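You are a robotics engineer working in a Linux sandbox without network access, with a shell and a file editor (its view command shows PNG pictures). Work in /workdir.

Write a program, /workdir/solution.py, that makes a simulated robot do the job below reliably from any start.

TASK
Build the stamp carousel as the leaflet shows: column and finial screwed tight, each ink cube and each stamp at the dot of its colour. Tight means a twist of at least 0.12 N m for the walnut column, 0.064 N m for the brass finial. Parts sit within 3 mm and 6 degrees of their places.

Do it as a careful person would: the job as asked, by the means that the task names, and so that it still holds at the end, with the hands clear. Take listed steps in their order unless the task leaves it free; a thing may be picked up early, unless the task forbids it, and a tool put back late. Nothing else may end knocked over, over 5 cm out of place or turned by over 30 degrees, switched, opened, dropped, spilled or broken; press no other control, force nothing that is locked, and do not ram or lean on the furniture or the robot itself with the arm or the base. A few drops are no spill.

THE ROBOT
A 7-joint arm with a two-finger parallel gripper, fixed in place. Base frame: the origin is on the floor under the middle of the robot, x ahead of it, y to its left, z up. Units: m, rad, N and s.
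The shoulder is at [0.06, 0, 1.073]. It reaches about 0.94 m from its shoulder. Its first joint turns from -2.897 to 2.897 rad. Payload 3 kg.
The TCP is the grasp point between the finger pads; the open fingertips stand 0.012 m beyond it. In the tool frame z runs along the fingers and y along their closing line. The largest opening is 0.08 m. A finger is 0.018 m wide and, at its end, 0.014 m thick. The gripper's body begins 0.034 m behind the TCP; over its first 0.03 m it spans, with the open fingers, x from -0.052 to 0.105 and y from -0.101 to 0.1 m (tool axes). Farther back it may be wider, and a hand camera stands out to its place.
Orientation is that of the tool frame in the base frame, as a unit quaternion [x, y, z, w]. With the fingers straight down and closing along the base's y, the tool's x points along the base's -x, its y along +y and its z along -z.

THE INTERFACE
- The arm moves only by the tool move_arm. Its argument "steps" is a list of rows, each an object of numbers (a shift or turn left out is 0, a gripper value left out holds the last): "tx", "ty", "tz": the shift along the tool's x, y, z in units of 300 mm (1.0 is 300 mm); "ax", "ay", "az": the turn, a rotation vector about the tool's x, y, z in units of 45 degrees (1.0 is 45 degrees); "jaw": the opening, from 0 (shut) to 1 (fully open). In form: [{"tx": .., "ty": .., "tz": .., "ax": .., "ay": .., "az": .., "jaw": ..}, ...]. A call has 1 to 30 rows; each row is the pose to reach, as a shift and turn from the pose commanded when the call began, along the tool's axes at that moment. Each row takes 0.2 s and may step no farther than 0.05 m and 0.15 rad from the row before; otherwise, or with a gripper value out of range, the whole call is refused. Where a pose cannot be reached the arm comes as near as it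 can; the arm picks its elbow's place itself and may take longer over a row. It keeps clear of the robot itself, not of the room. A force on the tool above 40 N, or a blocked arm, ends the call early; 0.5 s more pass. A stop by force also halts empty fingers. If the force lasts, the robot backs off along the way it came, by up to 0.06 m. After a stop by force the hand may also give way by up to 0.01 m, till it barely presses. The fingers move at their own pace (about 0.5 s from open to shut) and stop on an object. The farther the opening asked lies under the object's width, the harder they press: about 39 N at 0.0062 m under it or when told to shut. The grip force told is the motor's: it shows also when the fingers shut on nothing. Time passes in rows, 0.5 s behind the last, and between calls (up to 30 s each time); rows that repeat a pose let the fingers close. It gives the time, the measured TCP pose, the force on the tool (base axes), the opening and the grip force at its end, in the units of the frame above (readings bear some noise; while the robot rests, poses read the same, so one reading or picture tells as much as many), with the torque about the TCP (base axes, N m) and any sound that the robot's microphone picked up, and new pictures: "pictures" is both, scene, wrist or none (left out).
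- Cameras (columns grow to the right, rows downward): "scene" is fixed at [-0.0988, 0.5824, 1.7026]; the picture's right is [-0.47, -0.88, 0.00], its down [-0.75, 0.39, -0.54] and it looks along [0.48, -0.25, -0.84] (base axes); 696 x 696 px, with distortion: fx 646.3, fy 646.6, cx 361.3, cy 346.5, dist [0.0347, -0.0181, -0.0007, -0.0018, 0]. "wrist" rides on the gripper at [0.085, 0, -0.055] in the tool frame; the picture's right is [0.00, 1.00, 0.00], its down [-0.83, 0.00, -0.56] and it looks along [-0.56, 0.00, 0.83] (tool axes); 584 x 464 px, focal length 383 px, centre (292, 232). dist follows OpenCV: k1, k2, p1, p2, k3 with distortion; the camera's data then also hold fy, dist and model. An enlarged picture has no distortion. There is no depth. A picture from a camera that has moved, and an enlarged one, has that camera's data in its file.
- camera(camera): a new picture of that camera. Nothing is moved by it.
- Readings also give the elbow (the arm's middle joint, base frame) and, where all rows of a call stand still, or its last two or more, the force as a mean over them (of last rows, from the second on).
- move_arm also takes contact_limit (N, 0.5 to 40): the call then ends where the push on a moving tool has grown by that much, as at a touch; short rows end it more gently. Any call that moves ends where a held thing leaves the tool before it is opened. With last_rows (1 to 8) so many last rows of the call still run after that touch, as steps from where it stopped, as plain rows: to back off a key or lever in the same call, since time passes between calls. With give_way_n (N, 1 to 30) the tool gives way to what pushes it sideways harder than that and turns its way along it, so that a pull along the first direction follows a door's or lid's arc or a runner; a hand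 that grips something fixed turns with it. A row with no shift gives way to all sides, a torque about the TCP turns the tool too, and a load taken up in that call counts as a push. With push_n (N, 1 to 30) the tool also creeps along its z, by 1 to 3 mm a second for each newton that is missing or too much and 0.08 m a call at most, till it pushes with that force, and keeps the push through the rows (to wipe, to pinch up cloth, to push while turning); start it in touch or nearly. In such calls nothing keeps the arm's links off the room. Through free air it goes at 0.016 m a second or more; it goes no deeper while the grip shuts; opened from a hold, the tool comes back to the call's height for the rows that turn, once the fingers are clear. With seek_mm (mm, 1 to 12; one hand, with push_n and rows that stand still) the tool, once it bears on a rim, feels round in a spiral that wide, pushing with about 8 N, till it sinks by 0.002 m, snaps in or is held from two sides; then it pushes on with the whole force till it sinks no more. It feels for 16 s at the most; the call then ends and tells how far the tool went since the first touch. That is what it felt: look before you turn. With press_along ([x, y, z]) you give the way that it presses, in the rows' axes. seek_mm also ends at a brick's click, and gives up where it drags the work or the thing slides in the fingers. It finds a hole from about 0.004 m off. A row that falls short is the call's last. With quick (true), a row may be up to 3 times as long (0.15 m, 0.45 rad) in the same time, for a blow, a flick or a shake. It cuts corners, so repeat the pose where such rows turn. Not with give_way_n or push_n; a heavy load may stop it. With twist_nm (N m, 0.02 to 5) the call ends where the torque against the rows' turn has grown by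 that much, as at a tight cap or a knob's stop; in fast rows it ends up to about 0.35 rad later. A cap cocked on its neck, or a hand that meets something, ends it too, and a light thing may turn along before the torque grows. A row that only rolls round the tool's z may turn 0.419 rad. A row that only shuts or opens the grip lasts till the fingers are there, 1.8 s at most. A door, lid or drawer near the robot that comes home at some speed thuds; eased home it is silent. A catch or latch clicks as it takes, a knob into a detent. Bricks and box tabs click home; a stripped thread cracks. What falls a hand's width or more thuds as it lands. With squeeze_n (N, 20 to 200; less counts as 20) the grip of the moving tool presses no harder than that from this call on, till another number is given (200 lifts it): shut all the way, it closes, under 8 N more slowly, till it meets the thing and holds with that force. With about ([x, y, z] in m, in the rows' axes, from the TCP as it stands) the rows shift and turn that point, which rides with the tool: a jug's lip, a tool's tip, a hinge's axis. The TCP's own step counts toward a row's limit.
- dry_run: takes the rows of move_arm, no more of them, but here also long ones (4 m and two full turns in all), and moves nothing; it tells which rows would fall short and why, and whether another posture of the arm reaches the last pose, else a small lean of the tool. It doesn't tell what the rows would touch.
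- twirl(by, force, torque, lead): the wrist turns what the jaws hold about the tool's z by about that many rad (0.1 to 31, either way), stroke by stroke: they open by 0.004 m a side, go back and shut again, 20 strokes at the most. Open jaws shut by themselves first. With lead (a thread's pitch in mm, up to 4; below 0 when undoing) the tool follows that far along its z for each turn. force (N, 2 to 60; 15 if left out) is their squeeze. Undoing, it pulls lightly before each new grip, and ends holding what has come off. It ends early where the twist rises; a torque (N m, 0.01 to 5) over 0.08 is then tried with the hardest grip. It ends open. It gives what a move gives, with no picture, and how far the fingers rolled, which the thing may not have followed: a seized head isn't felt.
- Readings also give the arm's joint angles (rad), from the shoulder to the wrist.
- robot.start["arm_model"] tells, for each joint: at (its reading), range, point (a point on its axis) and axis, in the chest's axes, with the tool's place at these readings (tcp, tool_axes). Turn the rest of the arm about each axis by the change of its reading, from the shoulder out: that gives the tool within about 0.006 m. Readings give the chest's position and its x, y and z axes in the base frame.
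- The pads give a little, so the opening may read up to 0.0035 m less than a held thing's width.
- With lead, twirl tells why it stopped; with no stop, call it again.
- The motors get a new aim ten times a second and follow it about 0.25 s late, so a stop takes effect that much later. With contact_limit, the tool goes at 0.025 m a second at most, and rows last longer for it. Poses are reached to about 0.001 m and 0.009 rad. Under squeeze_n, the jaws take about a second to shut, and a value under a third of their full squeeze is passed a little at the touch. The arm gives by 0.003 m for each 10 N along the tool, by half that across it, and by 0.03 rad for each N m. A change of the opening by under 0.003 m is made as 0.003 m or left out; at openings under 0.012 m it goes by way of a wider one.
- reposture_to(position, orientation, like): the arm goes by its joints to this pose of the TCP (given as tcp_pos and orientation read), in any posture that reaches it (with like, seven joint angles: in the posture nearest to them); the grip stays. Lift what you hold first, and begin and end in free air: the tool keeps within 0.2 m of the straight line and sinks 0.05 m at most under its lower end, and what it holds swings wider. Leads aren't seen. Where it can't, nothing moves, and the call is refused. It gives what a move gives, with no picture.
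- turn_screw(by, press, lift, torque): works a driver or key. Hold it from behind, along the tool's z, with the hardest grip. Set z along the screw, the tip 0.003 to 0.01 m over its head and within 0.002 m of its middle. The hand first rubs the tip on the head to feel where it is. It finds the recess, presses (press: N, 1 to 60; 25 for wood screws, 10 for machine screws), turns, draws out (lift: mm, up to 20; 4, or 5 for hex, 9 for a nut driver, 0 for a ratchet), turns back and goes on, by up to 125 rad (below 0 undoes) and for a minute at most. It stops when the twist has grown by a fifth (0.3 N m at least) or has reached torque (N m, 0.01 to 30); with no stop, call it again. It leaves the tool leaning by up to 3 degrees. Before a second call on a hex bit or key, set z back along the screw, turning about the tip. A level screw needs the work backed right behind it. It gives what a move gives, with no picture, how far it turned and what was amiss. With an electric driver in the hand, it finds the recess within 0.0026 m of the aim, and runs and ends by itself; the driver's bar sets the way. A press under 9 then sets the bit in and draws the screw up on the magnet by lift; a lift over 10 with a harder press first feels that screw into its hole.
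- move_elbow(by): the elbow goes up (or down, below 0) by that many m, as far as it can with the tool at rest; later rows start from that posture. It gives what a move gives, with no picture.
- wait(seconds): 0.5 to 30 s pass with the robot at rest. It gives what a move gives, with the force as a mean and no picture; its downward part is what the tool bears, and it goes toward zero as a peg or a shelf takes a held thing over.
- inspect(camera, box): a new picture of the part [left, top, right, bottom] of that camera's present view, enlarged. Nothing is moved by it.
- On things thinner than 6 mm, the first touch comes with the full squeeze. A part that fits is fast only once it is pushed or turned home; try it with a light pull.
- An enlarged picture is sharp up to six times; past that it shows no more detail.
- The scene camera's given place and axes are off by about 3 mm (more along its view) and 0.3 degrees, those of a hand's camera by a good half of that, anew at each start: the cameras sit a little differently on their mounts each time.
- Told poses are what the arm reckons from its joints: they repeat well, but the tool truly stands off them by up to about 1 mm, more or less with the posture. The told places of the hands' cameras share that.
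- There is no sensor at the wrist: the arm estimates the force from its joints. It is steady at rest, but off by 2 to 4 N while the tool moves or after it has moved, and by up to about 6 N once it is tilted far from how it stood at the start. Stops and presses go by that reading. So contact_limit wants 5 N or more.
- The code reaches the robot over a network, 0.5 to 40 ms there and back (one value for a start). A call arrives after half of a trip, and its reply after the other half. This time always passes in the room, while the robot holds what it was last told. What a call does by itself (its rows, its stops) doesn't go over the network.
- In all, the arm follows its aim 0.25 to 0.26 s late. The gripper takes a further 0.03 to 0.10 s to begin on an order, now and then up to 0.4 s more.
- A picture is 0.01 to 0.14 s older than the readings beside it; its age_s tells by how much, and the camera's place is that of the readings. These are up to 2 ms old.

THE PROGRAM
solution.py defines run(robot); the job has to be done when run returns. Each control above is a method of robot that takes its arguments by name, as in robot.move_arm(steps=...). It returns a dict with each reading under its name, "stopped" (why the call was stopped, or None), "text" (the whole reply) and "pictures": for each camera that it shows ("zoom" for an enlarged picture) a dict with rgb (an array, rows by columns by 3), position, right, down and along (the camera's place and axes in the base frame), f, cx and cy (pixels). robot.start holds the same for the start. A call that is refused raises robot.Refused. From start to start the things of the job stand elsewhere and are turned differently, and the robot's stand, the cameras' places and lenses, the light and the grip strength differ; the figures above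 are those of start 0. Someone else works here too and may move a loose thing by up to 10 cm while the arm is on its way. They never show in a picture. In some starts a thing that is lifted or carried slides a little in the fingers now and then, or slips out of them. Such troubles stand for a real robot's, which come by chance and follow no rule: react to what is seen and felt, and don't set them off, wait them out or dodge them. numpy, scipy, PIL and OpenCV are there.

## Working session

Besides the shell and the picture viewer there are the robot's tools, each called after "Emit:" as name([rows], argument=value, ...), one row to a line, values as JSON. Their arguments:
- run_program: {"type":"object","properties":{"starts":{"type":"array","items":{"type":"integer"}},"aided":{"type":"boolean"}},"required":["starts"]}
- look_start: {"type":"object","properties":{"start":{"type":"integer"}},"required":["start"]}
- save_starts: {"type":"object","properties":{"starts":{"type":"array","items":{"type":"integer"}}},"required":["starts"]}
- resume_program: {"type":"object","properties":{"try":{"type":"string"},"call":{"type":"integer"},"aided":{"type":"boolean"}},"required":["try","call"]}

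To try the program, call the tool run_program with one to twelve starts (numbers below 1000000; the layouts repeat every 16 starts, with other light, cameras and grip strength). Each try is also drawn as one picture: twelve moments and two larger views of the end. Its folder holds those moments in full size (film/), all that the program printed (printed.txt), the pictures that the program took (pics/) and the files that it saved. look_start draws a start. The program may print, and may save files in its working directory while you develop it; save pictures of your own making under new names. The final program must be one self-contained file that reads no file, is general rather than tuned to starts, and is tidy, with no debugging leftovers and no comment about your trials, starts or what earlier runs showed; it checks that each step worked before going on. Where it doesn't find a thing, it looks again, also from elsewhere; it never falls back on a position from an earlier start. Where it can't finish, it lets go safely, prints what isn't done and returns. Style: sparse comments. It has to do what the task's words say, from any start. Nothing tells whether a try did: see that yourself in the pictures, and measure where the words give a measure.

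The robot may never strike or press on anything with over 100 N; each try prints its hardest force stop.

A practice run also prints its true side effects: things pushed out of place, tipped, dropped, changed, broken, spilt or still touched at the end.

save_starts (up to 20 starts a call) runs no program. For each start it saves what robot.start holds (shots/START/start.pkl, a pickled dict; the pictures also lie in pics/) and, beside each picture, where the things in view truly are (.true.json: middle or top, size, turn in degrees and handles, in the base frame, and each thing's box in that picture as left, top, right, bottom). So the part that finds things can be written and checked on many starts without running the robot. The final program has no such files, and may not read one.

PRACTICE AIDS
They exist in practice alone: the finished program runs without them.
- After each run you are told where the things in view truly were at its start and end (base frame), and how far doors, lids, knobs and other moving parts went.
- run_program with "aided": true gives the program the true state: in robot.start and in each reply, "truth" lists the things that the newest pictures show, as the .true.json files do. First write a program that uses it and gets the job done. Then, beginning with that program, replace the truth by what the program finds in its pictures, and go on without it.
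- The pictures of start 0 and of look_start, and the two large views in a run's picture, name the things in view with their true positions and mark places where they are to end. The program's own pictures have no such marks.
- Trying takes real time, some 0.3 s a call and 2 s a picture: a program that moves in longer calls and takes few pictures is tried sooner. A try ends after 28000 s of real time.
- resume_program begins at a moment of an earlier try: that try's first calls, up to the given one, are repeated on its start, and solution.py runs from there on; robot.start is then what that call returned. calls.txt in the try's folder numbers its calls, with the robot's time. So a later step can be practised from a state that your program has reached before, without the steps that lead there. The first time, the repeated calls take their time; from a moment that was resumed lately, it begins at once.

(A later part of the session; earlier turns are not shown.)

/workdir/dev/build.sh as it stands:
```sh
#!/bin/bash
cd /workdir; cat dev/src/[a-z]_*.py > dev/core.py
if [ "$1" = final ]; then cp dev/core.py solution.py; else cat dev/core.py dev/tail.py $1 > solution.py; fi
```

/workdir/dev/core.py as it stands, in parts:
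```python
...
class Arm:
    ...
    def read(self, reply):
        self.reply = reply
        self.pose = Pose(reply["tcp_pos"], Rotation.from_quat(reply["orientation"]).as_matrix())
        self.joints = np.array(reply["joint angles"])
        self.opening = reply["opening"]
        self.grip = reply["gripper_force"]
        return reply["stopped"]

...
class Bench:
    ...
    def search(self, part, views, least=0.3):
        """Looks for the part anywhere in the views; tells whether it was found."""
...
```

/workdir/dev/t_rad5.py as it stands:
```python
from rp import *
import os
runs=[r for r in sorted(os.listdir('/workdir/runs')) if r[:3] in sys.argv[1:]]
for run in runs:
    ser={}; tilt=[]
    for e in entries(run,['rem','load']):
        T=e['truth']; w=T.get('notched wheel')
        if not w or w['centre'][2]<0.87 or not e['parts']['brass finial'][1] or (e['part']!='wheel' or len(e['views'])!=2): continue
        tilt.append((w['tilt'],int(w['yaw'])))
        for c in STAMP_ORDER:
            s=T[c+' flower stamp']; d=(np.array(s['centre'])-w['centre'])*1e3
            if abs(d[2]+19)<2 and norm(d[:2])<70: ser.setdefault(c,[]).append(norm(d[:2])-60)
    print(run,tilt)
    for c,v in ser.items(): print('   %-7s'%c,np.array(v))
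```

Emit:
run_program(starts=[3,14,15,5], aided=true)

```text
start 3: the program ran to its end; ended at 1469 s after 861 calls; force stops 0; side effects: none; picture: runs/027_start3/film.png
truly, at the start (base frame, m): carousel foot middle [0.134, 0.617, 0.764], turned 0.0 degrees; red ink cube middle [-0.001, 0.622, 0.759], turned 8.0 degrees; green ink cube middle [-0.067, 0.46, 0.756], turned -155.0 degrees; blue ink cube middle [-0.001, 0.692, 0.759], turned 8.0 degrees; black ink cube middle [-0.002, 0.515, 0.759], turned 82.0 degrees; notched wheel middle [-0.208, 0.632, 0.759], turned 68.0 degrees; pink flower stamp middle [0.433, 0.675, 0.781], turned 79.0 degrees; orange flower stamp middle [0.349, 0.474, 0.781], turned 111.0 degrees; yellow flower stamp middle [0.449, 0.602, 0.781], turned 0.0 degrees; green flower stamp middle [0.576, 0.486, 0.754], turned 89.0 degrees; blue flower stamp middle [0.335, 0.706, 0.781], turned -121.0 degrees; purple flower stamp middle [0.354, 0.607, 0.781], turned 0.0 degrees; walnut column middle [0.269, 0.677, 0.811], turned 0.0 degrees; brass finial middle [0.234, 0.511, 0.759], turned -90.0 degrees
truly, at the end (base frame, m): carousel foot middle [0.134, 0.617, 0.764], turned 0.0 degrees; red ink cube middle [0.09, 0.572, 0.771], turned 0.0 degrees; green ink cube middle [0.178, 0.572, 0.771], turned -179.0 degrees; blue ink cube middle [0.178, 0.661, 0.771], turned -90.0 degrees; black ink cube middle [0.09, 0.661, 0.771], turned 0.0 degrees; notched wheel middle [0.134, 0.617, 0.872], turned -8.0 degrees; pink flower stamp middle [0.125, 0.558, 0.853], turned 58.0 degrees; orange flower stamp middle [0.183, 0.58, 0.853], turned 151.0 degrees; yellow flower stamp middle [0.191, 0.64, 0.853], turned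 98.0 degrees; green flower stamp middle [0.142, 0.677, 0.853], turned 18.0 degrees; blue flower stamp middle [0.087, 0.653, 0.853], turned 136.0 degrees; purple flower stamp middle [0.078, 0.595, 0.853], turned -83.0 degrees; walnut column middle [0.134, 0.617, 0.829], turned 50.0 degrees; brass finial middle [0.134, 0.617, 0.893], turned -42.0 degrees; teal craft board middle [0.134, 0.607, 0.751], turned 0.0 degrees
The carousel is built.

start 14: the program ran to its end; ended at 1853 s after 1092 calls; force stops 0; side effects: none; picture: runs/027_start14/film.png
truly, at the start (base frame, m): carousel foot middle [0.134, 0.475, 0.764], turned 0.0 degrees; red ink cube middle [-0.001, 0.48, 0.759], turned 8.0 degrees; green ink cube middle [-0.056, 0.334, 0.759], turned 137.0 degrees; blue ink cube middle [-0.001, 0.55, 0.759], turned 8.0 degrees; black ink cube middle [0.023, 0.335, 0.759], turned 47.0 degrees; notched wheel middle [-0.178, 0.508, 0.759], turned -105.0 degrees; pink flower stamp middle [0.438, 0.586, 0.781], turned -159.0 degrees; orange flower stamp middle [0.349, 0.385, 0.781], turned 0.0 degrees; yellow flower stamp middle [0.449, 0.46, 0.781], turned 0.0 degrees; green flower stamp middle [0.423, 0.378, 0.781], turned 144.0 degrees; blue flower stamp middle [0.349, 0.545, 0.781], turned 0.0 degrees; purple flower stamp middle [0.354, 0.465, 0.781], turned 0.0 degrees; walnut column middle [0.269, 0.535, 0.811], turned 0.0 degrees; brass finial middle [0.251, 0.291, 0.75], turned -124.0 degrees; teal craft board middle [0.134, 0.465, 0.751], turned 0.0 degrees
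truly, at the end (base frame, m): carousel foot middle [0.134, 0.475, 0.764], turned 0.0 degrees; red ink cube middle [0.09, 0.432, 0.771], turned 1.0 degrees; green ink cube middle [0.179, 0.431, 0.771], turned 90.0 degrees; blue ink cube middle [0.178, 0.519, 0.771], turned -90.0 degrees; black ink cube middle [0.09, 0.52, 0.771], turned 0.0 degrees; notched wheel middle [0.134, 0.476, 0.872], turned -8.0 degrees; pink flower stamp middle [0.126, 0.416, 0.853], turned 179.0 degrees; orange flower stamp middle [0.18, 0.438, 0.853], turned 51.0 degrees; yellow flower stamp middle [0.189, 0.498, 0.853], turned -93.0 degrees; green flower stamp middle [0.141, 0.535, 0.853], turned -42.0 degrees; blue flower stamp middle [0.088, 0.512, 0.853], turned -100.0 degrees; purple flower stamp middle [0.079, 0.453, 0.853], turned -80.0 degrees; walnut column middle [0.134, 0.475, 0.829], turned 60.0 degrees; brass finial middle [0.134, 0.475, 0.893], turned -84.0 degrees; teal craft board middle [0.134, 0.465, 0.751], turned 0.0 degrees
Mishap: the brass finial slipped out of the fingers
Mishap: the yellow stamp slipped out of the fingers
Mishap: the yellow stamp is not in its place
The carousel is built.

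start 15: the program ran to its end; ended at 1684 s after 996 calls; force stops 0; side effects: none; picture: runs/027_start15/film.png
truly, at the start (base frame, m): carousel foot middle [0.546, -0.064, 0.764], turned -90.0 degrees; red ink cube middle [0.482, 0.102, 0.759], turned 142.0 degrees; green ink cube middle [0.441, 0.146, 0.759], turned -96.0 degrees; blue ink cube middle [0.621, 0.071, 0.759], turned -82.0 degrees; black ink cube middle [0.408, 0.08, 0.759], turned 102.0 degrees; notched wheel middle [0.568, 0.257, 0.759], turned 91.0 degrees; pink flower stamp middle [0.62, -0.402, 0.781], turned -26.0 degrees; orange flower stamp middle [0.456, -0.279, 0.781], turned -90.0 degrees; yellow flower stamp middle [0.505, -0.347, 0.781], turned 143.0 degrees; green flower stamp middle [0.451, -0.369, 0.781], turned -90.0 degrees; blue flower stamp middle [0.661, -0.296, 0.781], turned -166.0 degrees; purple flower stamp middle [0.536, -0.284, 0.781], turned -90.0 degrees; walnut column middle [0.606, -0.199, 0.811], turned -90.0 degrees; brass finial middle [0.503, -0.234, 0.759], turned 5.0 degrees; teal craft board middle [0.536, -0.064, 0.751], turned -90.0 degrees
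truly, at the end (base frame, m): carousel foot middle [0.545, -0.064, 0.764], turned -91.0 degrees; red ink cube middle [0.501, -0.019, 0.771], turned 89.0 degrees; green ink cube middle [0.5, -0.108, 0.771], turned 180.0 degrees; blue ink cube middle [0.588, -0.109, 0.771], turned 179.0 degrees; black ink cube middle [0.588, -0.021, 0.771], turned 89.0 degrees; notched wheel middle [0.545, -0.064, 0.872], turned -81.0 degrees; pink flower stamp middle [0.485, -0.073, 0.853], turned -30.0 degrees; orange flower stamp middle [0.522, -0.121, 0.853], turned -38.0 degrees; yellow flower stamp middle [0.582, -0.111, 0.853], turned 32.0 degrees; green flower stamp middle [0.605, -0.055, 0.853], turned 79.0 degrees; blue flower stamp middle [0.566, -0.008, 0.853], turned 80.0 degrees; purple flower stamp middle [0.507, -0.018, 0.853], turned -156.0 degrees; walnut column middle [0.545, -0.064, 0.829], turned -48.0 degrees; brass finial middle [0.545, -0.064, 0.893], turned 3.0 degrees; teal craft board middle [0.536, -0.064, 0.751], turned -90.0 degrees
Mishap: the walnut column slipped out of the fingers
Mishap: the yellow stamp is not in its place
The carousel is built.

start 5: the program ran to its end; ended at 1602 s after 947 calls; force stops 0; side effects: none; picture: runs/027_start5/film.png
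truly, at the start (base frame, m): carousel foot middle [0.311, 0.581, 0.764], turned 0.0 degrees; red ink cube middle [0.176, 0.586, 0.759], turned 8.0 degrees; green ink cube middle [0.132, 0.429, 0.757], turned -173.0 degrees; blue ink cube middle [0.164, 0.702, 0.759], turned 179.0 degrees; black ink cube middle [0.148, 0.527, 0.759], turned 149.0 degrees; notched wheel middle [-0.046, 0.548, 0.759], turned -35.0 degrees; pink flower stamp middle [0.621, 0.646, 0.781], turned 0.0 degrees; orange flower stamp middle [0.538, 0.456, 0.781], turned -172.0 degrees; yellow flower stamp middle [0.652, 0.585, 0.781], turned 64.0 degrees; green flower stamp middle [0.619, 0.461, 0.781], turned -73.0 degrees; blue flower stamp middle [0.554, 0.687, 0.781], turned -8.0 degrees; purple flower stamp middle [0.556, 0.561, 0.781], turned -56.0 degrees; walnut column middle [0.446, 0.641, 0.811], turned 0.0 degrees; brass finial middle [0.477, 0.535, 0.759], turned -87.0 degrees; teal craft board middle [0.311, 0.571, 0.751], turned 0.0 degrees
truly, at the end (base frame, m): carousel foot middle [0.311, 0.581, 0.764], turned 0.0 degrees; red ink cube middle [0.267, 0.537, 0.771], turned 0.0 degrees; green ink cube middle [0.355, 0.537, 0.771], turned -180.0 degrees; blue ink cube middle [0.355, 0.624, 0.771], turned 90.0 degrees; black ink cube middle [0.268, 0.624, 0.771], turned -180.0 degrees; notched wheel middle [0.312, 0.581, 0.872], turned -8.0 degrees; pink flower stamp middle [0.304, 0.521, 0.853], turned -7.0 degrees; orange flower stamp middle [0.359, 0.544, 0.853], turned -119.0 degrees; yellow flower stamp middle [0.367, 0.604, 0.853], turned -173.0 degrees; green flower stamp middle [0.321, 0.641, 0.853], turned 77.0 degrees; blue flower stamp middle [0.264, 0.618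, 0.853], turned -130.0 degrees; purple flower stamp middle [0.257, 0.558, 0.853], turned -125.0 degrees; walnut column middle [0.311, 0.581, 0.829], turned 45.0 degrees; brass finial middle [0.311, 0.581, 0.893], turned -83.0 degrees; teal craft board middle [0.311, 0.571, 0.751], turned 0.0 degrees
The carousel is built.
```

```bash
cd /workdir && for s in 3 14 15 5; do echo == $s; python - $s <<'E'
import sys,re
L=open(f'runs/027_start{sys.argv[1]}/log.txt').read().split('\n')
i=next(k for k,l in enumerate(L) if 'STEP confirm yellow stamp' in l)
line=''
for l in L[i:]:
    m=re.search(r'home\? (\w+) (\w+) stamp \[(.*)\]',l)
    if m: x=m[3].split(); line+=f' {m[2][:3]}({x[0]},{x[1]}){"" if m[1]=="True" else "!"}'
    elif 'STEP' in l or 'END' in l: print(line); line=' '.join(l.split()[:5])
    elif 'TROUBLE' in l or 'UNWIND' in l or 'stopped' in l or 'REFUSED' in l: line+=' <'+l[12:70]+'>'
print(line)
E
done; cd dev; python t_rad5.py 027 | grep -v "^027"; cd ..; for s in 14 15; do W=150 dev/lg 027_start$s | grep -B5 -A1 "TROUBLE the yellow stamp is not"; done
```

```text
== 3

782 1345.3 STEP confirm yellow yel(1.1,0.5) ora(1.2,1.) pin(-1.8,0.6) pur(2.1,-0.1) blu(-0.9,-0.2) gre(0.9,0.)
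791 1360.0 STEP ease_home pink pin(-0.1,-0.7)
820 1404.5 STEP ease_home purple pur(0.4,-0.7)
848 1444.9 STEP confirm yellow yel(1.2,0.3) ora(1.3,1.4) pin(-0.2,-0.6) pur(0.2,-0.5) blu(-0.6,-0.) gre(0.9,0.2)
857 1459.3 STEP sweep [0]
861 1468.6 END cpu 79
== 14

936 1623.7 STEP confirm yellow < UNWIND [ 0.6  0.2  0.9  2.2 -0.2  0.8 -3. ]> yel(2.1,0.5) ora(1.7,0.6) pin(-2.4,0.1) pur(2.8,1.3) blu(-1.,0.7) gre(1.6,-1.)
946 1639.6 STEP ease_home yellow yel(-0.3,0.1)
974 1681.5 STEP ease_home orange ora(-0.7,-1.2)
1002 1720.8 STEP ease_home pink pin(0.,-0.2)
1027 1755.5 STEP ease_home purple pur(-0.9,0.3)
1051 1789.7 STEP ease_home green gre(-0.7,1.1)
1079 1830.5 STEP confirm yellow yel(-0.3,-0.3) ora(-0.7,-1.) pin(0.2,-0.2) pur(-0.7,-0.2) blu(-0.8,-0.1) gre(-0.3,1.4)
1088 1845.2 STEP sweep [0]
1092 1852.6 END cpu 121
== 15

891 1524.6 STEP confirm yellow yel(0.6,-0.2) ora(0.3,-0.2) pin(-1.9,-1.2) pur(1.8,-0.5) blu(-2.2,1.) gre(0.9,0.1)
900 1539.3 STEP ease_home pink < UNWIND [-1.1 -0.2  0.9  2.6  0.3  0.7 -0.6]> pin(-0.1,-0.4)
928 1583.5 STEP ease_home purple pur(-0.9,-0.1)
956 1623.8 STEP ease_home blue blu(0.5,-0.2)
983 1661.5 STEP confirm yellow yel(0.3,-0.2) ora(0.5,-0.3) pin(0.1,-0.1) pur(-1.,-0.2) blu(0.3,0.) gre(1.1,0.2)
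992 1676.2 STEP sweep [0]
996 1684.4 END cpu 104
== 5

840 1440.3 STEP confirm yellow yel(1.6,-1.6) ora(1.5,-0.2) pin(0.7,0.8) pur(-0.6,0.7) blu(-1.9,-0.1) gre(0.8,-0.4)
849 1454.9 STEP ease_home yellow yel(-0.2,0.1)
878 1500.7 STEP ease_home orange ora(0.1,0.)
906 1541.3 STEP ease_home blue blu(-0.1,0.7)
934 1579.6 STEP confirm yellow yel(-0.3,0.1) ora(0.2,0.2) pin(0.8,0.8) pur(-0.6,0.9) blu(0.2,0.6) gre(1.1,-0.5)
943 1594.4 STEP sweep [0]
947 1602.3 END cpu 89
   yellow  [ 2.3  2.3  2.3  2.4  2.8  2.8  2.8  0.5  0.   0.   0.  -0.8 -0.8]
   pink    [-1.9 -1.6 -2.4 -2.6 -2.6 -2.6 -1.7  0.3  0.3  0.5  0.5]
   orange  [ 2.8  2.   1.4  1.4  1.4 -0.  -0.  -0.  -0.3 -0.3]
   purple  [ 2.2  1.8  2.2  2.2  2.2  1.7  1.7 -0.5 -0.4 -0.4]
   blue    [-1.  -1.6 -1.6 -1.6 -1.4 -1.4 -2.  -1.6 -1.6]
   green   [ 1.7  1.7  1.7  1.5  1.5  1.5 -0.6 -0.6]
   yellow  [ 3.7  3.7  0.8  0.1  1.   0.6  0.6  0.6  0.6  0.4 -0.2 -0.2]
   orange  [0.4 0.4 0.5 1.5 1.5 1.5 1.1 1.5 1.5]
   pink    [-1.9 -2.3 -1.6 -1.5 -1.5  0.7  0.7  0.7  0.7]
   purple  [ 1.8  1.4  1.8  1.8  1.8 -0.3 -0.3 -0.3]
   blue    [-2.1 -2.4 -2.4 -2.4 -2.8 -0.2 -0.2]
   green   [0.7 0.7 0.7 0.8 0.7 0.7]
   yellow  [2.3 1.8 1.1 1.5 1.5 1.5 1.5 1.5]
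   pink    [-1.9 -1.6 -2.3 -1.5 -1.5 -0.3 -0.3 -0.3]
   orange  [1.4 1.2 1.4 1.4 1.4 1.4 1.4]
   purple  [1.5 2.  2.4 2.4 1.5 0.2 0.2]
   blue    [-1.  -1.6 -1.6 -1.6 -0.8 -0.8]
   green   [0.7 0.7 0.7 0.5 0.5]
   yellow  [ 0.9  1.7  1.5  1.7  1.5  1.5 -0.4 -0.4 -0.4 -0.4]
   pink    [0.1 1.3 1.5 0.4 0.4 0.5 0.5 0.5 0.5]
   orange  [ 1.4  1.8  1.4  1.4  1.2 -0.2 -0.2 -0.2]
   purple  [ 0.  -1.3  0.   0.  -0.4 -0.4 -0.4 -0.4]
   blue    [-2.4 -2.2 -2.2 -1.6 -1.6  0.6  0.6]
   green   [0.5 0.5 0.7 0.7 0.7 0.7]
 597 1107.3 move_arm [188.2 507.2 880.5] F [-0.1, 1.0, -0.3] op 0.0227 ['stopped in row 6: TOUCH'] q [0.7 0.3 0.6 2.3 -0.3 0.6 -2.1]
 597 1107.3 lowered to -3.3
 608 1122.7 see wheel e0.71 c0.97 [134.2 476.5 872.8] t0.1 y89.9 ERR [0.2 0.5 0.8] tt0
 608 1122.7 see yellow stamp e0.66 c0.57 [188.4 508. 855. ] t0.0 y129.6 ERR [0.4 1. 2. ] tt0
 608 1122.7 home? False yellow stamp [2.7 0.3 0.2]
 608 1122.7 TROUBLE the yellow stamp is not in its place
 619 1138.0 UNWIND [0.6 -0.5 0.7 2.4 0.2 1.4 -0.4]
 570 1037.6 move_arm [588.4 -108. 881.8] F [1.3, -1.3, 1.9] op 0.0226 ['stopped in row 6: TOUCH'] q [-0.7 0.3 0.5 2.3 -0.2 0.6 -2.4]
 570 1037.6 lowered to -2.5
 581 1052.8 see wheel e0.69 c0.95 [544.6 -62.4 871.8] t0.1 y14.1 ERR [-0.4 0.6 -0.2] tt0
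 581 1052.8 see yellow stamp e0.74 c0.41 [587.9 -108.2 854.3] t0.0 y132.3 ERR [-1.1 0.8 1.3] tt0
 581 1052.8 home? False yellow stamp [2.9 -0.8 0.5]
 581 1052.8 TROUBLE the yellow stamp is not in its place
 595 1070.8 see wheel e0.55 c1.00 [543.9 -63.9 871.8] t0.1 y14.1 ERR [-1.1 -0.9 -0.2] tt0
```

```bash
cd /workdir && dev/build.sh final && diff dev/final_v1.py solution.py; cp solution.py dev/final_v2.py; md5sum solution.py; tail -5 solution.py; python -c "print([(40000+1009*k,(40000+1009*k)%16) for k in range(16)])"
```

```text
1169a1170,1177
>     def grasp_in_notch(self, stamp):
>         """A grasp of a hanging stamp; the fingers close across its notch if they can."""
>         outward = self.bench.home(stamp).R[:, 0]
>         for grasp in sorted(self.grasps(stamp, straight=True), key=lambda g: round(2 * abs(g.tool.R[:, 1] @ outward))):
>             if self.can_take(stamp, grasp, 4 * MM):
>                 return grasp
>         raise Trouble(f"the hand cannot get at the {stamp.name}")
> 
1488a1497,1501
>         self.close_on(part, grasp)
>         self.unhook()
>         self.check(self.arm.move(self.arm.pose + Z * 22 * MM, shift=8 * MM))
> 
>     def close_on(self, part, grasp):
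1506,1509c1519,1526
<         if self.bench.hangs(part):
<             self.check(arm.creep(arm.pose + Z * STAMP_LIFT))
<             self.check(arm.creep(arm.pose + unit((part.pose.p - self.bench.wheel.pose.p) * [1, 1, 0]) * 0.045))
<         self.check(arm.move(arm.pose + Z * 22 * MM, shift=8 * MM))
---
> 
>     def unhook(self):
>         """Draws the load out of the wheel, if it is in a notch."""
>         arm, bench, part = self.arm, self.bench, self.held
>         part.pose = arm.pose @ self.in_hand
>         if bench.hangs(part):
>             self.check(arm.creep(arm.pose + Z * (bench.home(part).p[2] + STAMP_LIFT - part.pose.p[2])))
>             self.check(arm.creep(arm.pose + unit((part.pose.p - bench.wheel.pose.p) * [1, 1, 0]) * 0.045))
1589a1607
> STRAY_LIMIT = 1.4 * MM
1593a1612,1615
>     def miss(self, part):
>         """How far the part is from its home; for a stamp, x runs outward along the notch."""
>         return self.bench.home(part).local(part.middle) - part.shape.middle
> 
1597,1598c1619
<         home = self.bench.home(part)
<         miss = home.local(part.middle) - part.shape.middle
---
>         home, miss = self.bench.home(part), self.miss(part)
1617c1638,1639
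<                 part.pose = Pose(bench.home(part).p, turn(Z * part.pose.yaw))
---
>                 stray = self.miss(part)[0] if part.kind == "stamp" else 0
>                 part.pose = Pose(bench.home(part).place(X * stray), turn(Z * part.pose.yaw))
1734a1757,1775
>     def ease_home(self, stamp):
>         """Shifts a hanging stamp along its notch, without lifting it out."""
>         arm, bench = self.arm, self.bench
>         self.travel(self.planner.grasp_in_notch(stamp).hover)
>         if not bench.remeasure(bench.wheel, [self.look()]):
>             raise Trouble("the wheel is not where it was")
>         self.close_on(stamp, self.planner.grasp_in_notch(stamp))
>         stamp.pose = arm.pose @ self.in_hand
>         self.check(arm.settle(arm.pose + bench.home(stamp).R @ [-self.miss(stamp)[0], 0, 0.5 * MM]))
>         self.leave(stamp)
> 
>     def leave(self, part):
>         """Lets go of the part, and makes sure that it is at home."""
>         if self.held:
>             self.release()
>         self.withdraw()
>         if not self.confirm(part):
>             raise Trouble(f"the {part.name} is not in its place")
> 
1749,1752c1790
<             self.release()
<         self.withdraw()
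<         if not self.confirm(part):
<             raise Trouble(f"the {part.name} is not in its place")
---
>         self.leave(part)
1767a1806
>                     self.unhook()
1806a1846,1856
>     def true_up(self, stamps):
>         """Stamps can creep along their notches while the half-loaded wheel rocks."""
>         for _ in range(3):
>             strays = [stamp for stamp in stamps if stamp.placed and abs(self.miss(stamp)[0]) > STRAY_LIMIT]
>             if not strays:
>                 return
>             for stamp in strays:
>                 self.attempt(self.ease_home, stamp, tries=1)
>             self.attempt(self.confirm, *stamps, tries=2)
>             self.complete(stamps)
> 
1813a1864
>                 self.true_up(bench.stamps)
26601f679d074ea78561cb8bafc2e523  solution.py


def run(robot):
    missing = Job(robot).build()
    print("Not in place: " + ", ".join(missing) if missing else "The carousel is built.")
[(40000, 0), (41009, 1), (42018, 2), (43027, 3), (44036, 4), (45045, 5), (46054, 6), (47063, 7), (48072, 8), (49081, 9), (50090, 10), (51099, 11), (52108, 12), (53117, 13), (54126, 14), (55135, 15)]
```

Emit:
run_program(starts=[40000,41009,42018,43027,44036,45045,46054,47063], aided=false)

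```text
start 40000: the program ran to its end; ended at 1312 s after 737 calls; force stops 0; side effects: none; picture: runs/028_start40000/film.png
truly, at the start (base frame, m): carousel foot middle [0.454, 0.251, 0.764], turned -87.0 degrees; red ink cube middle [0.389, 0.44, 0.759], turned -37.0 degrees; green ink cube middle [0.214, 0.395, 0.758], turned -93.0 degrees; blue ink cube middle [0.439, 0.49, 0.759], turned -37.0 degrees; black ink cube middle [0.3, 0.351, 0.759], turned -76.0 degrees; notched wheel middle [0.225, 0.582, 0.759], turned 100.0 degrees; pink flower stamp middle [0.776, 0.215, 0.781], turned 172.0 degrees; orange flower stamp middle [0.576, 0.09, 0.781], turned 68.0 degrees; yellow flower stamp middle [0.71, 0.105, 0.781], turned -45.0 degrees; green flower stamp middle [0.649, 0.03, 0.781], turned 90.0 degrees; blue flower stamp middle [0.713, 0.244, 0.781], turned 27.0 degrees; purple flower stamp middle [0.677, 0.166, 0.781], turned 57.0 degrees; walnut column middle [0.619, 0.288, 0.811], turned -45.0 degrees; brass finial middle [0.584, 0.2, 0.759], turned -98.0 degrees; teal craft board middle [0.474, 0.334, 0.751], turned -45.0 degrees
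truly, at the end (base frame, m): carousel foot middle [0.453, 0.251, 0.764], turned -87.0 degrees; green ink cube middle [0.411, 0.205, 0.771], turned -87.0 degrees; blue ink cube middle [0.499, 0.209, 0.771], turned 3.0 degrees; black ink cube middle [0.495, 0.297, 0.771], turned -176.0 degrees; notched wheel middle [0.454, 0.251, 0.872], turned -93.0 degrees; pink flower stamp middle [0.393, 0.254, 0.853], turned 109.0 degrees; orange flower stamp middle [0.421, 0.201, 0.853], turned 66.0 degrees; yellow flower stamp middle [0.481, 0.198, 0.853], turned 12.0 degrees; green flower stamp middle [0.513, 0.248, 0.853], turned -139.0 degrees; blue flower stamp middle [0.487, 0.301, 0.853], turned -177.0 degrees; purple flower stamp middle [0.427, 0.305, 0.853], turned -48.0 degrees; walnut column middle [0.453, 0.251, 0.829], turned -3.0 degrees; brass finial middle [0.453, 0.251, 0.893], turned -116.0 degrees; teal craft board middle [0.474, 0.334, 0.751], turned -45.0 degrees
The carousel is built.

start 41009: the program ran to its end; ended at 1723 s after 1025 calls; force stops 0; side effects: none; picture: runs/028_start41009/film.png
truly, at the start (base frame, m): carousel foot middle [0.482, 0.342, 0.764], turned -44.0 degrees; red ink cube middle [0.389, 0.44, 0.759], turned -36.0 degrees; green ink cube middle [0.295, 0.311, 0.757], turned -170.0 degrees; blue ink cube middle [0.437, 0.49, 0.759], turned -36.0 degrees; black ink cube middle [0.336, 0.386, 0.759], turned -50.0 degrees; notched wheel middle [0.271, 0.592, 0.759], turned -25.0 degrees; pink flower stamp middle [0.769, 0.195, 0.781], turned -53.0 degrees; orange flower stamp middle [0.507, 0.017, 0.747], turned -100.0 degrees; yellow flower stamp middle [0.73, 0.103, 0.781], turned -165.0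 degrees; green flower stamp middle [0.664, 0.018, 0.781], turned -2.0 degrees; blue flower stamp middle [0.684, 0.242, 0.781], turned -44.0 degrees; purple flower stamp middle [0.649, 0.175, 0.781], turned -23.0 degrees; walnut column middle [0.62, 0.291, 0.811], turned -44.0 degrees; brass finial middle [0.399, 0.201, 0.75], turned -88.0 degrees
truly, at the end (base frame, m): carousel foot middle [0.482, 0.342, 0.764], turned -44.0 degrees; red ink cube middle [0.419, 0.342, 0.771], turned -44.0 degrees; green ink cube middle [0.482, 0.279, 0.771], turned -134.0 degrees; blue ink cube middle [0.544, 0.342, 0.771], turned -135.0 degrees; black ink cube middle [0.481, 0.404, 0.771], turned -134.0 degrees; notched wheel middle [0.482, 0.342, 0.872], turned -58.0 degrees; pink flower stamp middle [0.431, 0.312, 0.853], turned -88.0 degrees; orange flower stamp middle [0.484, 0.282, 0.853], turned 94.0 degrees; yellow flower stamp middle [0.535, 0.315, 0.853], turned -63.0 degrees; green flower stamp middle [0.533, 0.373, 0.853], turned 162.0 degrees; blue flower stamp middle [0.481, 0.401, 0.853], turned -154.0 degrees; purple flower stamp middle [0.43, 0.37, 0.853], turned -112.0 degrees; walnut column middle [0.482, 0.342, 0.829], turned 3.0 degrees; brass finial middle [0.482, 0.342, 0.893], turned -15.0 degrees; teal craft board middle [0.475, 0.335, 0.751], turned -44.0 degrees
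Mishap: the orange stamp slipped out of the fingers
Mishap: the orange stamp slipped out of the fingers
Mishap: the orange stamp slipped out of the fingers
The carousel is built.

start 42018: the program ran to its end; ended at 1511 s after 894 calls; force stops 0; side effects: none; picture: runs/028_start42018/film.png
truly, at the start (base frame, m): carousel foot middle [0.276, 0.546, 0.764], turned 0.0 degrees; red ink cube middle [0.141, 0.551, 0.759], turned 8.0 degrees; green ink cube middle [0.133, 0.407, 0.759], turned -38.0 degrees; blue ink cube middle [0.141, 0.621, 0.759], turned 8.0 degrees; black ink cube middle [0.141, 0.476, 0.759], turned -6.0 degrees; notched wheel middle [-0.087, 0.59, 0.759], turned -90.0 degrees; pink flower stamp middle [0.586, 0.611, 0.781], turned 0.0 degrees; orange flower stamp middle [0.508, 0.436, 0.781], turned -21.0 degrees; yellow flower stamp middle [0.591, 0.531, 0.781], turned 0.0 degrees; green flower stamp middle [0.636, 0.455, 0.781], turned 155.0 degrees; blue flower stamp middle [0.491, 0.636, 0.781], turned -89.0 degrees; purple flower stamp middle [0.521, 0.562, 0.781], turned 136.0 degrees; walnut column middle [0.411, 0.606, 0.811], turned 0.0 degrees; brass finial middle [0.412, 0.424, 0.759], turned 97.0 degrees; teal craft board middle [0.276, 0.536, 0.751], turned 0.0 degrees
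truly, at the end (base frame, m): carousel foot middle [0.276, 0.546, 0.764], turned 0.0 degrees; red ink cube middle [0.231, 0.502, 0.771], turned 0.0 degrees; green ink cube middle [0.319, 0.502, 0.771], turned -89.0 degrees; blue ink cube middle [0.32, 0.59, 0.771], turned -90.0 degrees; black ink cube middle [0.232, 0.59, 0.771], turned 0.0 degrees; notched wheel middle [0.276, 0.546, 0.872], turned -23.0 degrees; pink flower stamp middle [0.252, 0.491, 0.853], turned -9.0 degrees; orange flower stamp middle [0.313, 0.499, 0.853], turned 25.0 degrees; yellow flower stamp middle [0.335, 0.555, 0.853], turned 100.0 degrees; green flower stamp middle [0.299, 0.602, 0.853], turned -33.0 degrees; blue flower stamp middle [0.24, 0.594, 0.853], turned -77.0 degrees; purple flower stamp middle [0.216, 0.539, 0.853], turned 53.0 degrees; walnut column middle [0.276, 0.546, 0.829], turned 47.0 degrees; brass finial middle [0.276, 0.546, 0.893], turned 118.0 degrees; teal craft board middle [0.276, 0.536, 0.751], turned 0.0 degrees
Mishap: the orange stamp slipped out of the fingers
Mishap: the blue stamp slipped out of the fingers
The carousel is built.

start 43027: the program ran to its end; ended at 1554 s after 894 calls; force stops 0; side effects: none; picture: runs/028_start43027/film.png
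truly, at the start (base frame, m): carousel foot middle [0.134, 0.617, 0.764], turned 0.0 degrees; red ink cube middle [-0.001, 0.622, 0.759], turned 8.0 degrees; green ink cube middle [-0.067, 0.46, 0.756], turned -155.0 degrees; blue ink cube middle [-0.001, 0.692, 0.759], turned 8.0 degrees; black ink cube middle [-0.002, 0.515, 0.759], turned 82.0 degrees; notched wheel middle [-0.208, 0.632, 0.759], turned 68.0 degrees; pink flower stamp middle [0.433, 0.675, 0.781], turned 79.0 degrees; orange flower stamp middle [0.349, 0.474, 0.781], turned 111.0 degrees; yellow flower stamp middle [0.449, 0.602, 0.781], turned 0.0 degrees; green flower stamp middle [0.576, 0.486, 0.754], turned 89.0 degrees; blue flower stamp middle [0.335, 0.706, 0.781], turned -121.0 degrees; purple flower stamp middle [0.354, 0.607, 0.781], turned 0.0 degrees; walnut column middle [0.269, 0.677, 0.811], turned 0.0 degrees; brass finial middle [0.234, 0.511, 0.759], turned -90.0 degrees; teal craft board middle [0.134, 0.607, 0.751], turned 0.0 degrees
truly, at the end (base frame, m): carousel foot middle [0.134, 0.616, 0.764], turned 0.0 degrees; red ink cube middle [0.089, 0.572, 0.771], turned 0.0 degrees; green ink cube middle [0.178, 0.572, 0.771], turned 179.0 degrees; blue ink cube middle [0.178, 0.66, 0.771], turned -90.0 degrees; black ink cube middle [0.09, 0.661, 0.771], turned 0.0 degrees; notched wheel middle [0.134, 0.616, 0.872], turned -6.0 degrees; pink flower stamp middle [0.129, 0.557, 0.853], turned 140.0 degrees; orange flower stamp middle [0.182, 0.58, 0.853], turned 152.0 degrees; yellow flower stamp middle [0.19, 0.639, 0.853], turned 98.0 degrees; green flower stamp middle [0.141, 0.676, 0.853], turned -11.0 degrees; blue flower stamp middle [0.085, 0.651, 0.853],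 turned 138.0 degrees; purple flower stamp middle [0.079, 0.592, 0.853], turned -81.0 degrees; walnut column middle [0.134, 0.616, 0.829], turned 49.0 degrees; brass finial middle [0.134, 0.616, 0.893], turned -41.0 degrees; teal craft board middle [0.134, 0.607, 0.751], turned 0.0 degrees
Mishap: the pink stamp slipped out of the fingers
Mishap: the pink stamp slipped out of the fingers
The carousel is built.

start 44036: the program ran to its end; ended at 1324 s after 751 calls; force stops 0; side effects: none; picture: runs/028_start44036/film.png
truly, at the start (base frame, m): carousel foot middle [0.24, 0.511, 0.764], turned 0.0 degrees; red ink cube middle [0.105, 0.516, 0.759], turned 8.0 degrees; green ink cube middle [0.047, 0.396, 0.759], turned 95.0 degrees; blue ink cube middle [0.105, 0.586, 0.759], turned 8.0 degrees; black ink cube middle [0.115, 0.383, 0.759], turned -141.0 degrees; notched wheel middle [-0.11, 0.586, 0.759], turned -136.0 degrees; pink flower stamp middle [0.55, 0.576, 0.781], turned 0.0 degrees; orange flower stamp middle [0.461, 0.414, 0.781], turned -45.0 degrees; yellow flower stamp middle [0.573, 0.457, 0.781], turned -33.0 degrees; green flower stamp middle [0.542, 0.311, 0.753], turned 152.0 degrees; blue flower stamp middle [0.437, 0.605, 0.781], turned 42.0 degrees; purple flower stamp middle [0.443, 0.497, 0.781], turned 125.0 degrees; walnut column middle [0.375, 0.571, 0.811], turned 0.0 degrees; brass finial middle [0.39, 0.385, 0.759], turned -83.0 degrees; teal craft board middle [0.24, 0.501, 0.751], turned 0.0 degrees
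truly, at the end (base frame, m): carousel foot middle [0.241, 0.511, 0.764], turned 0.0 degrees; red ink cube middle [0.197, 0.466, 0.771], turned -90.0 degrees; green ink cube middle [0.285, 0.466, 0.771], turned 0.0 degrees; blue ink cube middle [0.285, 0.555, 0.771], turned -90.0 degrees; black ink cube middle [0.197, 0.555, 0.771], turned -180.0 degrees; notched wheel middle [0.241, 0.511, 0.872], turned -40.0 degrees; pink flower stamp middle [0.202, 0.465, 0.853], turned -40.0 degrees; orange flower stamp middle [0.261, 0.455, 0.853], turned -24.0 degrees; yellow flower stamp middle [0.3, 0.501, 0.853], turned 47.0 degrees; green flower stamp middle [0.279, 0.557, 0.853], turned -81.0 degrees; blue flower stamp middle [0.22, 0.567, 0.853], turned -173.0 degrees; purple flower stamp middle [0.183, 0.522, 0.853], turned 25.0 degrees; walnut column middle [0.241, 0.511, 0.829], turned 49.0 degrees; brass finial middle [0.241, 0.511, 0.893], turned 1.0 degrees; teal craft board middle [0.24, 0.501, 0.751], turned 0.0 degrees
The carousel is built.

start 45045: the program ran to its end; ended at 1540 s after 900 calls; force stops 0; side effects: none; picture: runs/028_start45045/film.png
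truly, at the start (base frame, m): carousel foot middle [0.311, 0.581, 0.764], turned 0.0 degrees; red ink cube middle [0.176, 0.586, 0.759], turned 8.0 degrees; green ink cube middle [0.132, 0.429, 0.757], turned -173.0 degrees; blue ink cube middle [0.164, 0.702, 0.759], turned 179.0 degrees; black ink cube middle [0.148, 0.527, 0.759], turned 149.0 degrees; notched wheel middle [-0.046, 0.548, 0.759], turned -35.0 degrees; pink flower stamp middle [0.621, 0.646, 0.781], turned 0.0 degrees; orange flower stamp middle [0.538, 0.456, 0.781], turned -172.0 degrees; yellow flower stamp middle [0.652, 0.585, 0.781], turned 64.0 degrees; green flower stamp middle [0.619, 0.461, 0.781], turned -73.0 degrees; blue flower stamp middle [0.554, 0.687, 0.781], turned -8.0 degrees; purple flower stamp middle [0.556, 0.561, 0.781], turned -56.0 degrees; walnut column middle [0.446, 0.641, 0.811], turned 0.0 degrees; brass finial middle [0.477, 0.535, 0.759], turned -87.0 degrees; teal craft board middle [0.311, 0.571, 0.751], turned 0.0 degrees
truly, at the end (base frame, m): carousel foot middle [0.31, 0.58, 0.764], turned 0.0 degrees; red ink cube middle [0.266, 0.536, 0.771], turned 0.0 degrees; green ink cube middle [0.354, 0.535, 0.771], turned 180.0 degrees; blue ink cube middle [0.354, 0.624, 0.771], turned 90.0 degrees; black ink cube middle [0.266, 0.624, 0.771], turned 179.0 degrees; notched wheel middle [0.31, 0.58, 0.872], turned -3.0 degrees; pink flower stamp middle [0.306, 0.52, 0.853], turned 6.0 degrees; orange flower stamp middle [0.359, 0.547, 0.853], turned -113.0 degrees; yellow flower stamp middle [0.364, 0.607, 0.853], turned -163.0 degrees; green flower stamp middle [0.313, 0.639, 0.853], turned 83.0 degrees; blue flower stamp middle [0.259, 0.613, 0.853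], turned -126.0 degrees; purple flower stamp middle [0.257, 0.552, 0.853], turned -124.0 degrees; walnut column middle [0.31, 0.58, 0.829], turned 45.0 degrees; brass finial middle [0.31, 0.58, 0.893], turned -83.0 degrees; teal craft board middle [0.311, 0.571, 0.751], turned 0.0 degrees
Mishap: the yellow stamp slipped out of the fingers
The carousel is built.

start 46054: the program ran to its end; ended at 1432 s after 821 calls; force stops 0; side effects: none; picture: runs/028_start46054/film.png
truly, at the start (base frame, m): carousel foot middle [0.276, 0.617, 0.764], turned 0.0 degrees; red ink cube middle [0.141, 0.622, 0.759], turned 8.0 degrees; green ink cube middle [0.017, 0.519, 0.759], turned -109.0 degrees; blue ink cube middle [0.137, 0.725, 0.759], turned -130.0 degrees; black ink cube middle [0.161, 0.482, 0.759], turned 27.0 degrees; notched wheel middle [-0.023, 0.653, 0.759], turned 52.0 degrees; pink flower stamp middle [0.576, 0.721, 0.781], turned 135.0 degrees; orange flower stamp middle [0.487, 0.482, 0.781], turned 147.0 degrees; yellow flower stamp middle [0.591, 0.602, 0.781], turned 0.0 degrees; green flower stamp middle [0.571, 0.493, 0.781], turned 65.0 degrees; blue flower stamp middle [0.507, 0.733, 0.781], turned -61.0 degrees; purple flower stamp middle [0.484, 0.556, 0.781], turned 23.0 degrees; walnut column middle [0.411, 0.677, 0.811], turned 0.0 degrees; brass finial middle [0.411, 0.557, 0.759], turned 0.0 degrees
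truly, at the end (base frame, m): carousel foot middle [0.276, 0.617, 0.764], turned 0.0 degrees; red ink cube middle [0.232, 0.573, 0.771], turned -1.0 degrees; green ink cube middle [0.32, 0.573, 0.771], turned 179.0 degrees; blue ink cube middle [0.321, 0.662, 0.771], turned 90.0 degrees; black ink cube middle [0.232, 0.661, 0.771], turned -1.0 degrees; notched wheel middle [0.276, 0.617, 0.872], turned -3.0 degrees; pink flower stamp middle [0.273, 0.558, 0.853], turned 71.0 degrees; orange flower stamp middle [0.327, 0.585, 0.853], turned -155.0 degrees; yellow flower stamp middle [0.329, 0.645, 0.853], turned 118.0 degrees; green flower stamp middle [0.279, 0.677, 0.853], turned -138.0 degrees; blue flower stamp middle [0.226, 0.649, 0.853], turned -164.0 degrees; purple flower stamp middle [0.222, 0.59, 0.853], turned -41.0 degrees; walnut column middle [0.276, 0.617, 0.829], turned 50.0 degrees; brass finial middle [0.276, 0.617, 0.893], turned 7.0 degrees; teal craft board middle [0.276, 0.607, 0.751], turned 0.0 degrees
The carousel is built.

start 47063: the program ran to its end; ended at 1314 s after 753 calls; force stops 0; side effects: none; picture: runs/028_start47063/film.png
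truly, at the start (base frame, m): carousel foot middle [0.134, 0.617, 0.764], turned 0.0 degrees; red ink cube middle [-0.033, 0.537, 0.759], turned -51.0 degrees; green ink cube middle [-0.115, 0.456, 0.756], turned -129.0 degrees; blue ink cube middle [-0.001, 0.692, 0.759], turned 8.0 degrees; black ink cube middle [-0.004, 0.472, 0.759], turned -86.0 degrees; notched wheel middle [-0.18, 0.587, 0.759], turned -144.0 degrees; pink flower stamp middle [0.442, 0.704, 0.781], turned -30.0 degrees; orange flower stamp middle [0.366, 0.508, 0.781], turned 38.0 degrees; yellow flower stamp middle [0.47, 0.584, 0.781], turned 172.0 degrees; green flower stamp middle [0.467, 0.503, 0.781], turned 36.0 degrees; blue flower stamp middle [0.371, 0.71, 0.781], turned -6.0 degrees; purple flower stamp middle [0.373, 0.588, 0.781], turned 26.0 degrees; walnut column middle [0.269, 0.677, 0.811], turned 0.0 degrees; brass finial middle [0.231, 0.484, 0.759], turned -173.0 degrees; teal craft board middle [0.134, 0.607, 0.751], turned 0.0 degrees
truly, at the end (base frame, m): carousel foot middle [0.135, 0.617, 0.764], turned 0.0 degrees; red ink cube middle [0.091, 0.573, 0.771], turned -89.0 degrees; green ink cube middle [0.178, 0.573, 0.771], turned 89.0 degrees; blue ink cube middle [0.179, 0.66, 0.771], turned -91.0 degrees; black ink cube middle [0.091, 0.66, 0.771], turned 180.0 degrees; notched wheel middle [0.135, 0.617, 0.872], turned -35.0 degrees; pink flower stamp middle [0.101, 0.567, 0.853], turned -79.0 degrees; orange flower stamp middle [0.161, 0.563, 0.853], turned 48.0 degrees; yellow flower stamp middle [0.195, 0.612, 0.853], turned -119.0 degrees; green flower stamp middle [0.169, 0.665, 0.853], turned -177.0 degrees; blue flower stamp middle [0.11, 0.671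, 0.853], turned -178.0 degrees; purple flower stamp middle [0.075, 0.621, 0.853], turned -84.0 degrees; walnut column middle [0.135, 0.617, 0.829], turned 46.0 degrees; brass finial middle [0.135, 0.617, 0.893], turned -125.0 degrees; teal craft board middle [0.134, 0.607, 0.751], turned 0.0 degrees
Mishap: the blue stamp slipped out of the fingers
The carousel is built.
```

```bash
cd /workdir && for b in 019 020 021 022 023 024 025 026 027 028; do echo -n "$b: "; for r in runs/${b}_*; do echo -n "$(grep -c slipped $r/printed.txt) "; done; echo; done; cat runs/0{19,20,21,22,23,24,25,26,27}_*/printed.txt | grep slipped | awk '{print $(NF-5)}' | sort | uniq -c; head -5 runs/028_start43027/calls.txt; python - <<'E'
import glob
for s in (41009,42018,43027,45045,47063):
    L=[l.split() for l in open(f'/workdir/runs/028_start{s}/calls.txt')]
    t0=max(float(l[1]) for l in L if l[-1]=='twirl')
    ab={'move_arm':'m','dry_run':'d','camera':'C','inspect':'Z','reposture_to':'R'}
    out='';last=None
    for l in L:
        if float(l[1])>t0:
            a=ab.get(l[-1],'?')
            if a=='d': continue
            out+= (f' {l[0]}@{float(l[1]):.0f}' if a in 'ZC' and last=='m' and out.endswith('mmmmm') else '')+a; last=a
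    print(s,out,'\n')
E
```

```text
019: 1 0 0 1 0 0 
020: 2 0 0 0 0 1 0 0 
021: 1 0 0 0 0 0 0 0 
022: 0 0 0 1 2 0 1 1 0 1 0 0 
023: 3 2 0 1 0 0 0 0 
024: 0 0 0 0 1 0 0 0 
025: 0 0 0 0 0 0 0 0 
026: 1 0 
027: 2 1 0 0 
028: 0 3 2 2 0 1 0 1 
      2 column
      1 cube
      4 finial
     10 stamp
      6 wheel
1 1.0 s move_arm
2 1.0 s inspect
3 1.1 s inspect
4 1.7 s dry_run
5 2.8 s move_arm
41009 mmmmm 452@860CmmCmmmmZmmZmmmmmmmmmmm 480@904ZCmmmmmmmmmmmmmmmm 499@932CmmCmmmmZmmZmmmmmmmmm 526@974Zmmmmmmm 536@987ZmmZmmmmmmmmmmmmm 557@1016Zmmmmmmmmm 569@1037ZmmZmmmmmmmmmmmmmm 590@1066CmCmCmmmZmmmZmmmmmmmmmRmmCmCmCmmmZmmmZmmmmmmmmmm 651@1153Zmmmmmmmm 662@1169ZmmZmmmmmmmmm 679@1194Zmmmmmmmmm 691@1215ZmmZmmmmmmmmmmmmmmRmmCmCmCmmmmZmmZmmmmmmmmmmmm 748@1299Zmmmmmmmmm 760@1316ZmmZmmmmmmmmmmmm 780@1344Zmmmmmmmmm 792@1364ZmmZmmmmmmmmmmm 810@1389ZCmmmmmmmmmmmmmm 827@1414CmmCmmmmZmmZmmmmmmmmmm 854@1455ZCmmmmmmmmmmmmmmmm 873@1483CmmCmmmZmmZmmmmmmmmmmmm 901@1524ZCmmmmmmmmmmmm 916@1550CmmCmmmZmmZmmmmmmmmmmmmm 945@1594ZCmmmmmmmmmmmmmmm 963@1623CmmCmmmZmmZmmmmmmmmmmmm 991@1668ZCmmmmmmmmmmm 1005@1690CmmmCmmmCmmCmRmmC 

42018 mmmmm 439@834CmmCmmmmZmmZmmmmmmmm 464@871ZCmmmmmmmmmmmm 479@893CmmCmmmmZmmZmmmmmmmmmmmRmmCmCmCmmmZmmZmmmmmmm 536@973ZCmmmmmmmmmmmmmmmm 555@1000CmmCmmmmZmmZmmmmmmmmmmRmmZCmmmmmmmmmmmmmmmm 604@1072CmmCmmmZmmZmmmmmmmmmmm 631@1111ZCmmmmmmmmmmmm 646@1136CmmCmmmZmmZmmmmmmmmmmmmmmmRmmCmCmCmmmmZmmZmmRmmmmmmmmmmm 715@1238Zmmmmmmmmm 727@1256ZmmZmmmmmmmmmmmmm 748@1285Zmmmmmmmmm 760@1305ZmmZmmmmmmmmmmmm 779@1332ZCmmmmmmmmmmmmmmmm 798@1362CmmCmmmZmmZmmmmmmmm 822@1400ZCmmmmmmmmmmmmmmmm 841@1427CmmCmmmCmmCmmCmmmmmmmmmmmmmmmm 877@1481CmmCmmmCmmCmmC 

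43027 mmmmm 427@842CmmCmmmmZmmZmmmmmmmmmmm 455@884ZCmmmmmmmm 466@902CmRmmCmmmmZmmZmmmmmmm 492@941ZCmmmmmmmmmmmm 507@963CmmCmmmmZmmZmmmmmmmmmmRmmCmCmCmmmmZmmZmmmmmmmmmmmmmm 571@1059CmCmCmmmmZmmZmmmmmmmmmmm 602@1112Zmmmmmmmmm 614@1130ZmmZmmmmmmmmm 631@1154Zmmmmmmmmm 643@1174ZmmZmmmmmmmmmm 660@1196ZCmmmmmmmmmmmmmmmm 679@1224CmmCmmmZmmZmmmmmmmmmmmm 707@1264ZCmmmmmmmmmmmmmm 724@1292CmmCmmmZmmZmmmmmmmmmmmm 752@1333ZCmmmmmmmmmmmm 767@1359CmmCmmmmZmmZmmmmmmmmmm 795@1404Zmmmmmmmmmm 809@1426ZmmZmmmmmmmmmm 827@1451Zmmmmmmmm 838@1468ZmmZmmmmmmmmmmmm 857@1496ZCmmmmmmmmmmmmm 873@1519CmmmCmmmCmRmmCmmmC 

45045 mmmmm 451@862CmmCmmmmZmmZmmmmmmmmmmmmmmmRmmCmCmCmmmZmmZmmmmmmmmmmm 517@958ZCmmmmmmmmmmmm 532@981CmmCmmmmZmmZmmmmmmmmmmm 560@1024ZCmmmmmmmmmmmm 575@1046CmmCmmmZmmZmmmmmmmm 600@1081Zmmmmmmmm 611@1096ZmmZmmmmmmmmmmm 629@1120ZCmmmmmmmmmmmmmmRmmCmmCmmmZmmZmmmmmmmmmmmm 677@1191ZCmmmmmmmmmmmmmmmm 696@1222CmmCmmmmZmmZmmmmmmmmmmmmm 727@1270Zmmmmmmm 737@1284ZmmZmmmmmmmmmm 754@1310ZCmmmmmmmmmmmm 769@1336CmmCmmmZmmZmmmmmmmmmmmmmm 799@1383ZCmmmmmmmmmmmmmmm 817@1410CmmCmmmCmmCmmmCmmmmmmmmmmmmmmmmm 855@1470CmmCmmCmmmmmmmmmmmmmmmmm 883@1510CmmCmmmCmmCmmC 

47063 mmmmm 427@829CmmCmmmmZmmZmmmmmmmm 452@865ZCmmmmmmmmmmmmmmm 470@891CmmmCmmmmZmmZmmmmmmmmmmm 499@932ZCmmmmmmmmmmmm 514@954CmmmCmmmZmmZmmmmmmmmmmmm 543@997ZCmmmmmmmmmmmm 558@1020CmmCmmmZmmZmmmmmmmmmmmm 586@1061ZCmmmmmmmmmmRmmCmmCmmmZmmZmmmmmmmmmmmmmmmRmmCmCmCmmmZmmZmmmmmmmmmmmm 667@1180ZCmmmmmmmmmmmmm 683@1204CmRmmCmmmmm 696@1228ZmmZmmmmmmmmmmmmm 716@1256ZCmmmmmmmmmmmmmmmm 735@1283CmmCmmmCmmCmmmC 
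```

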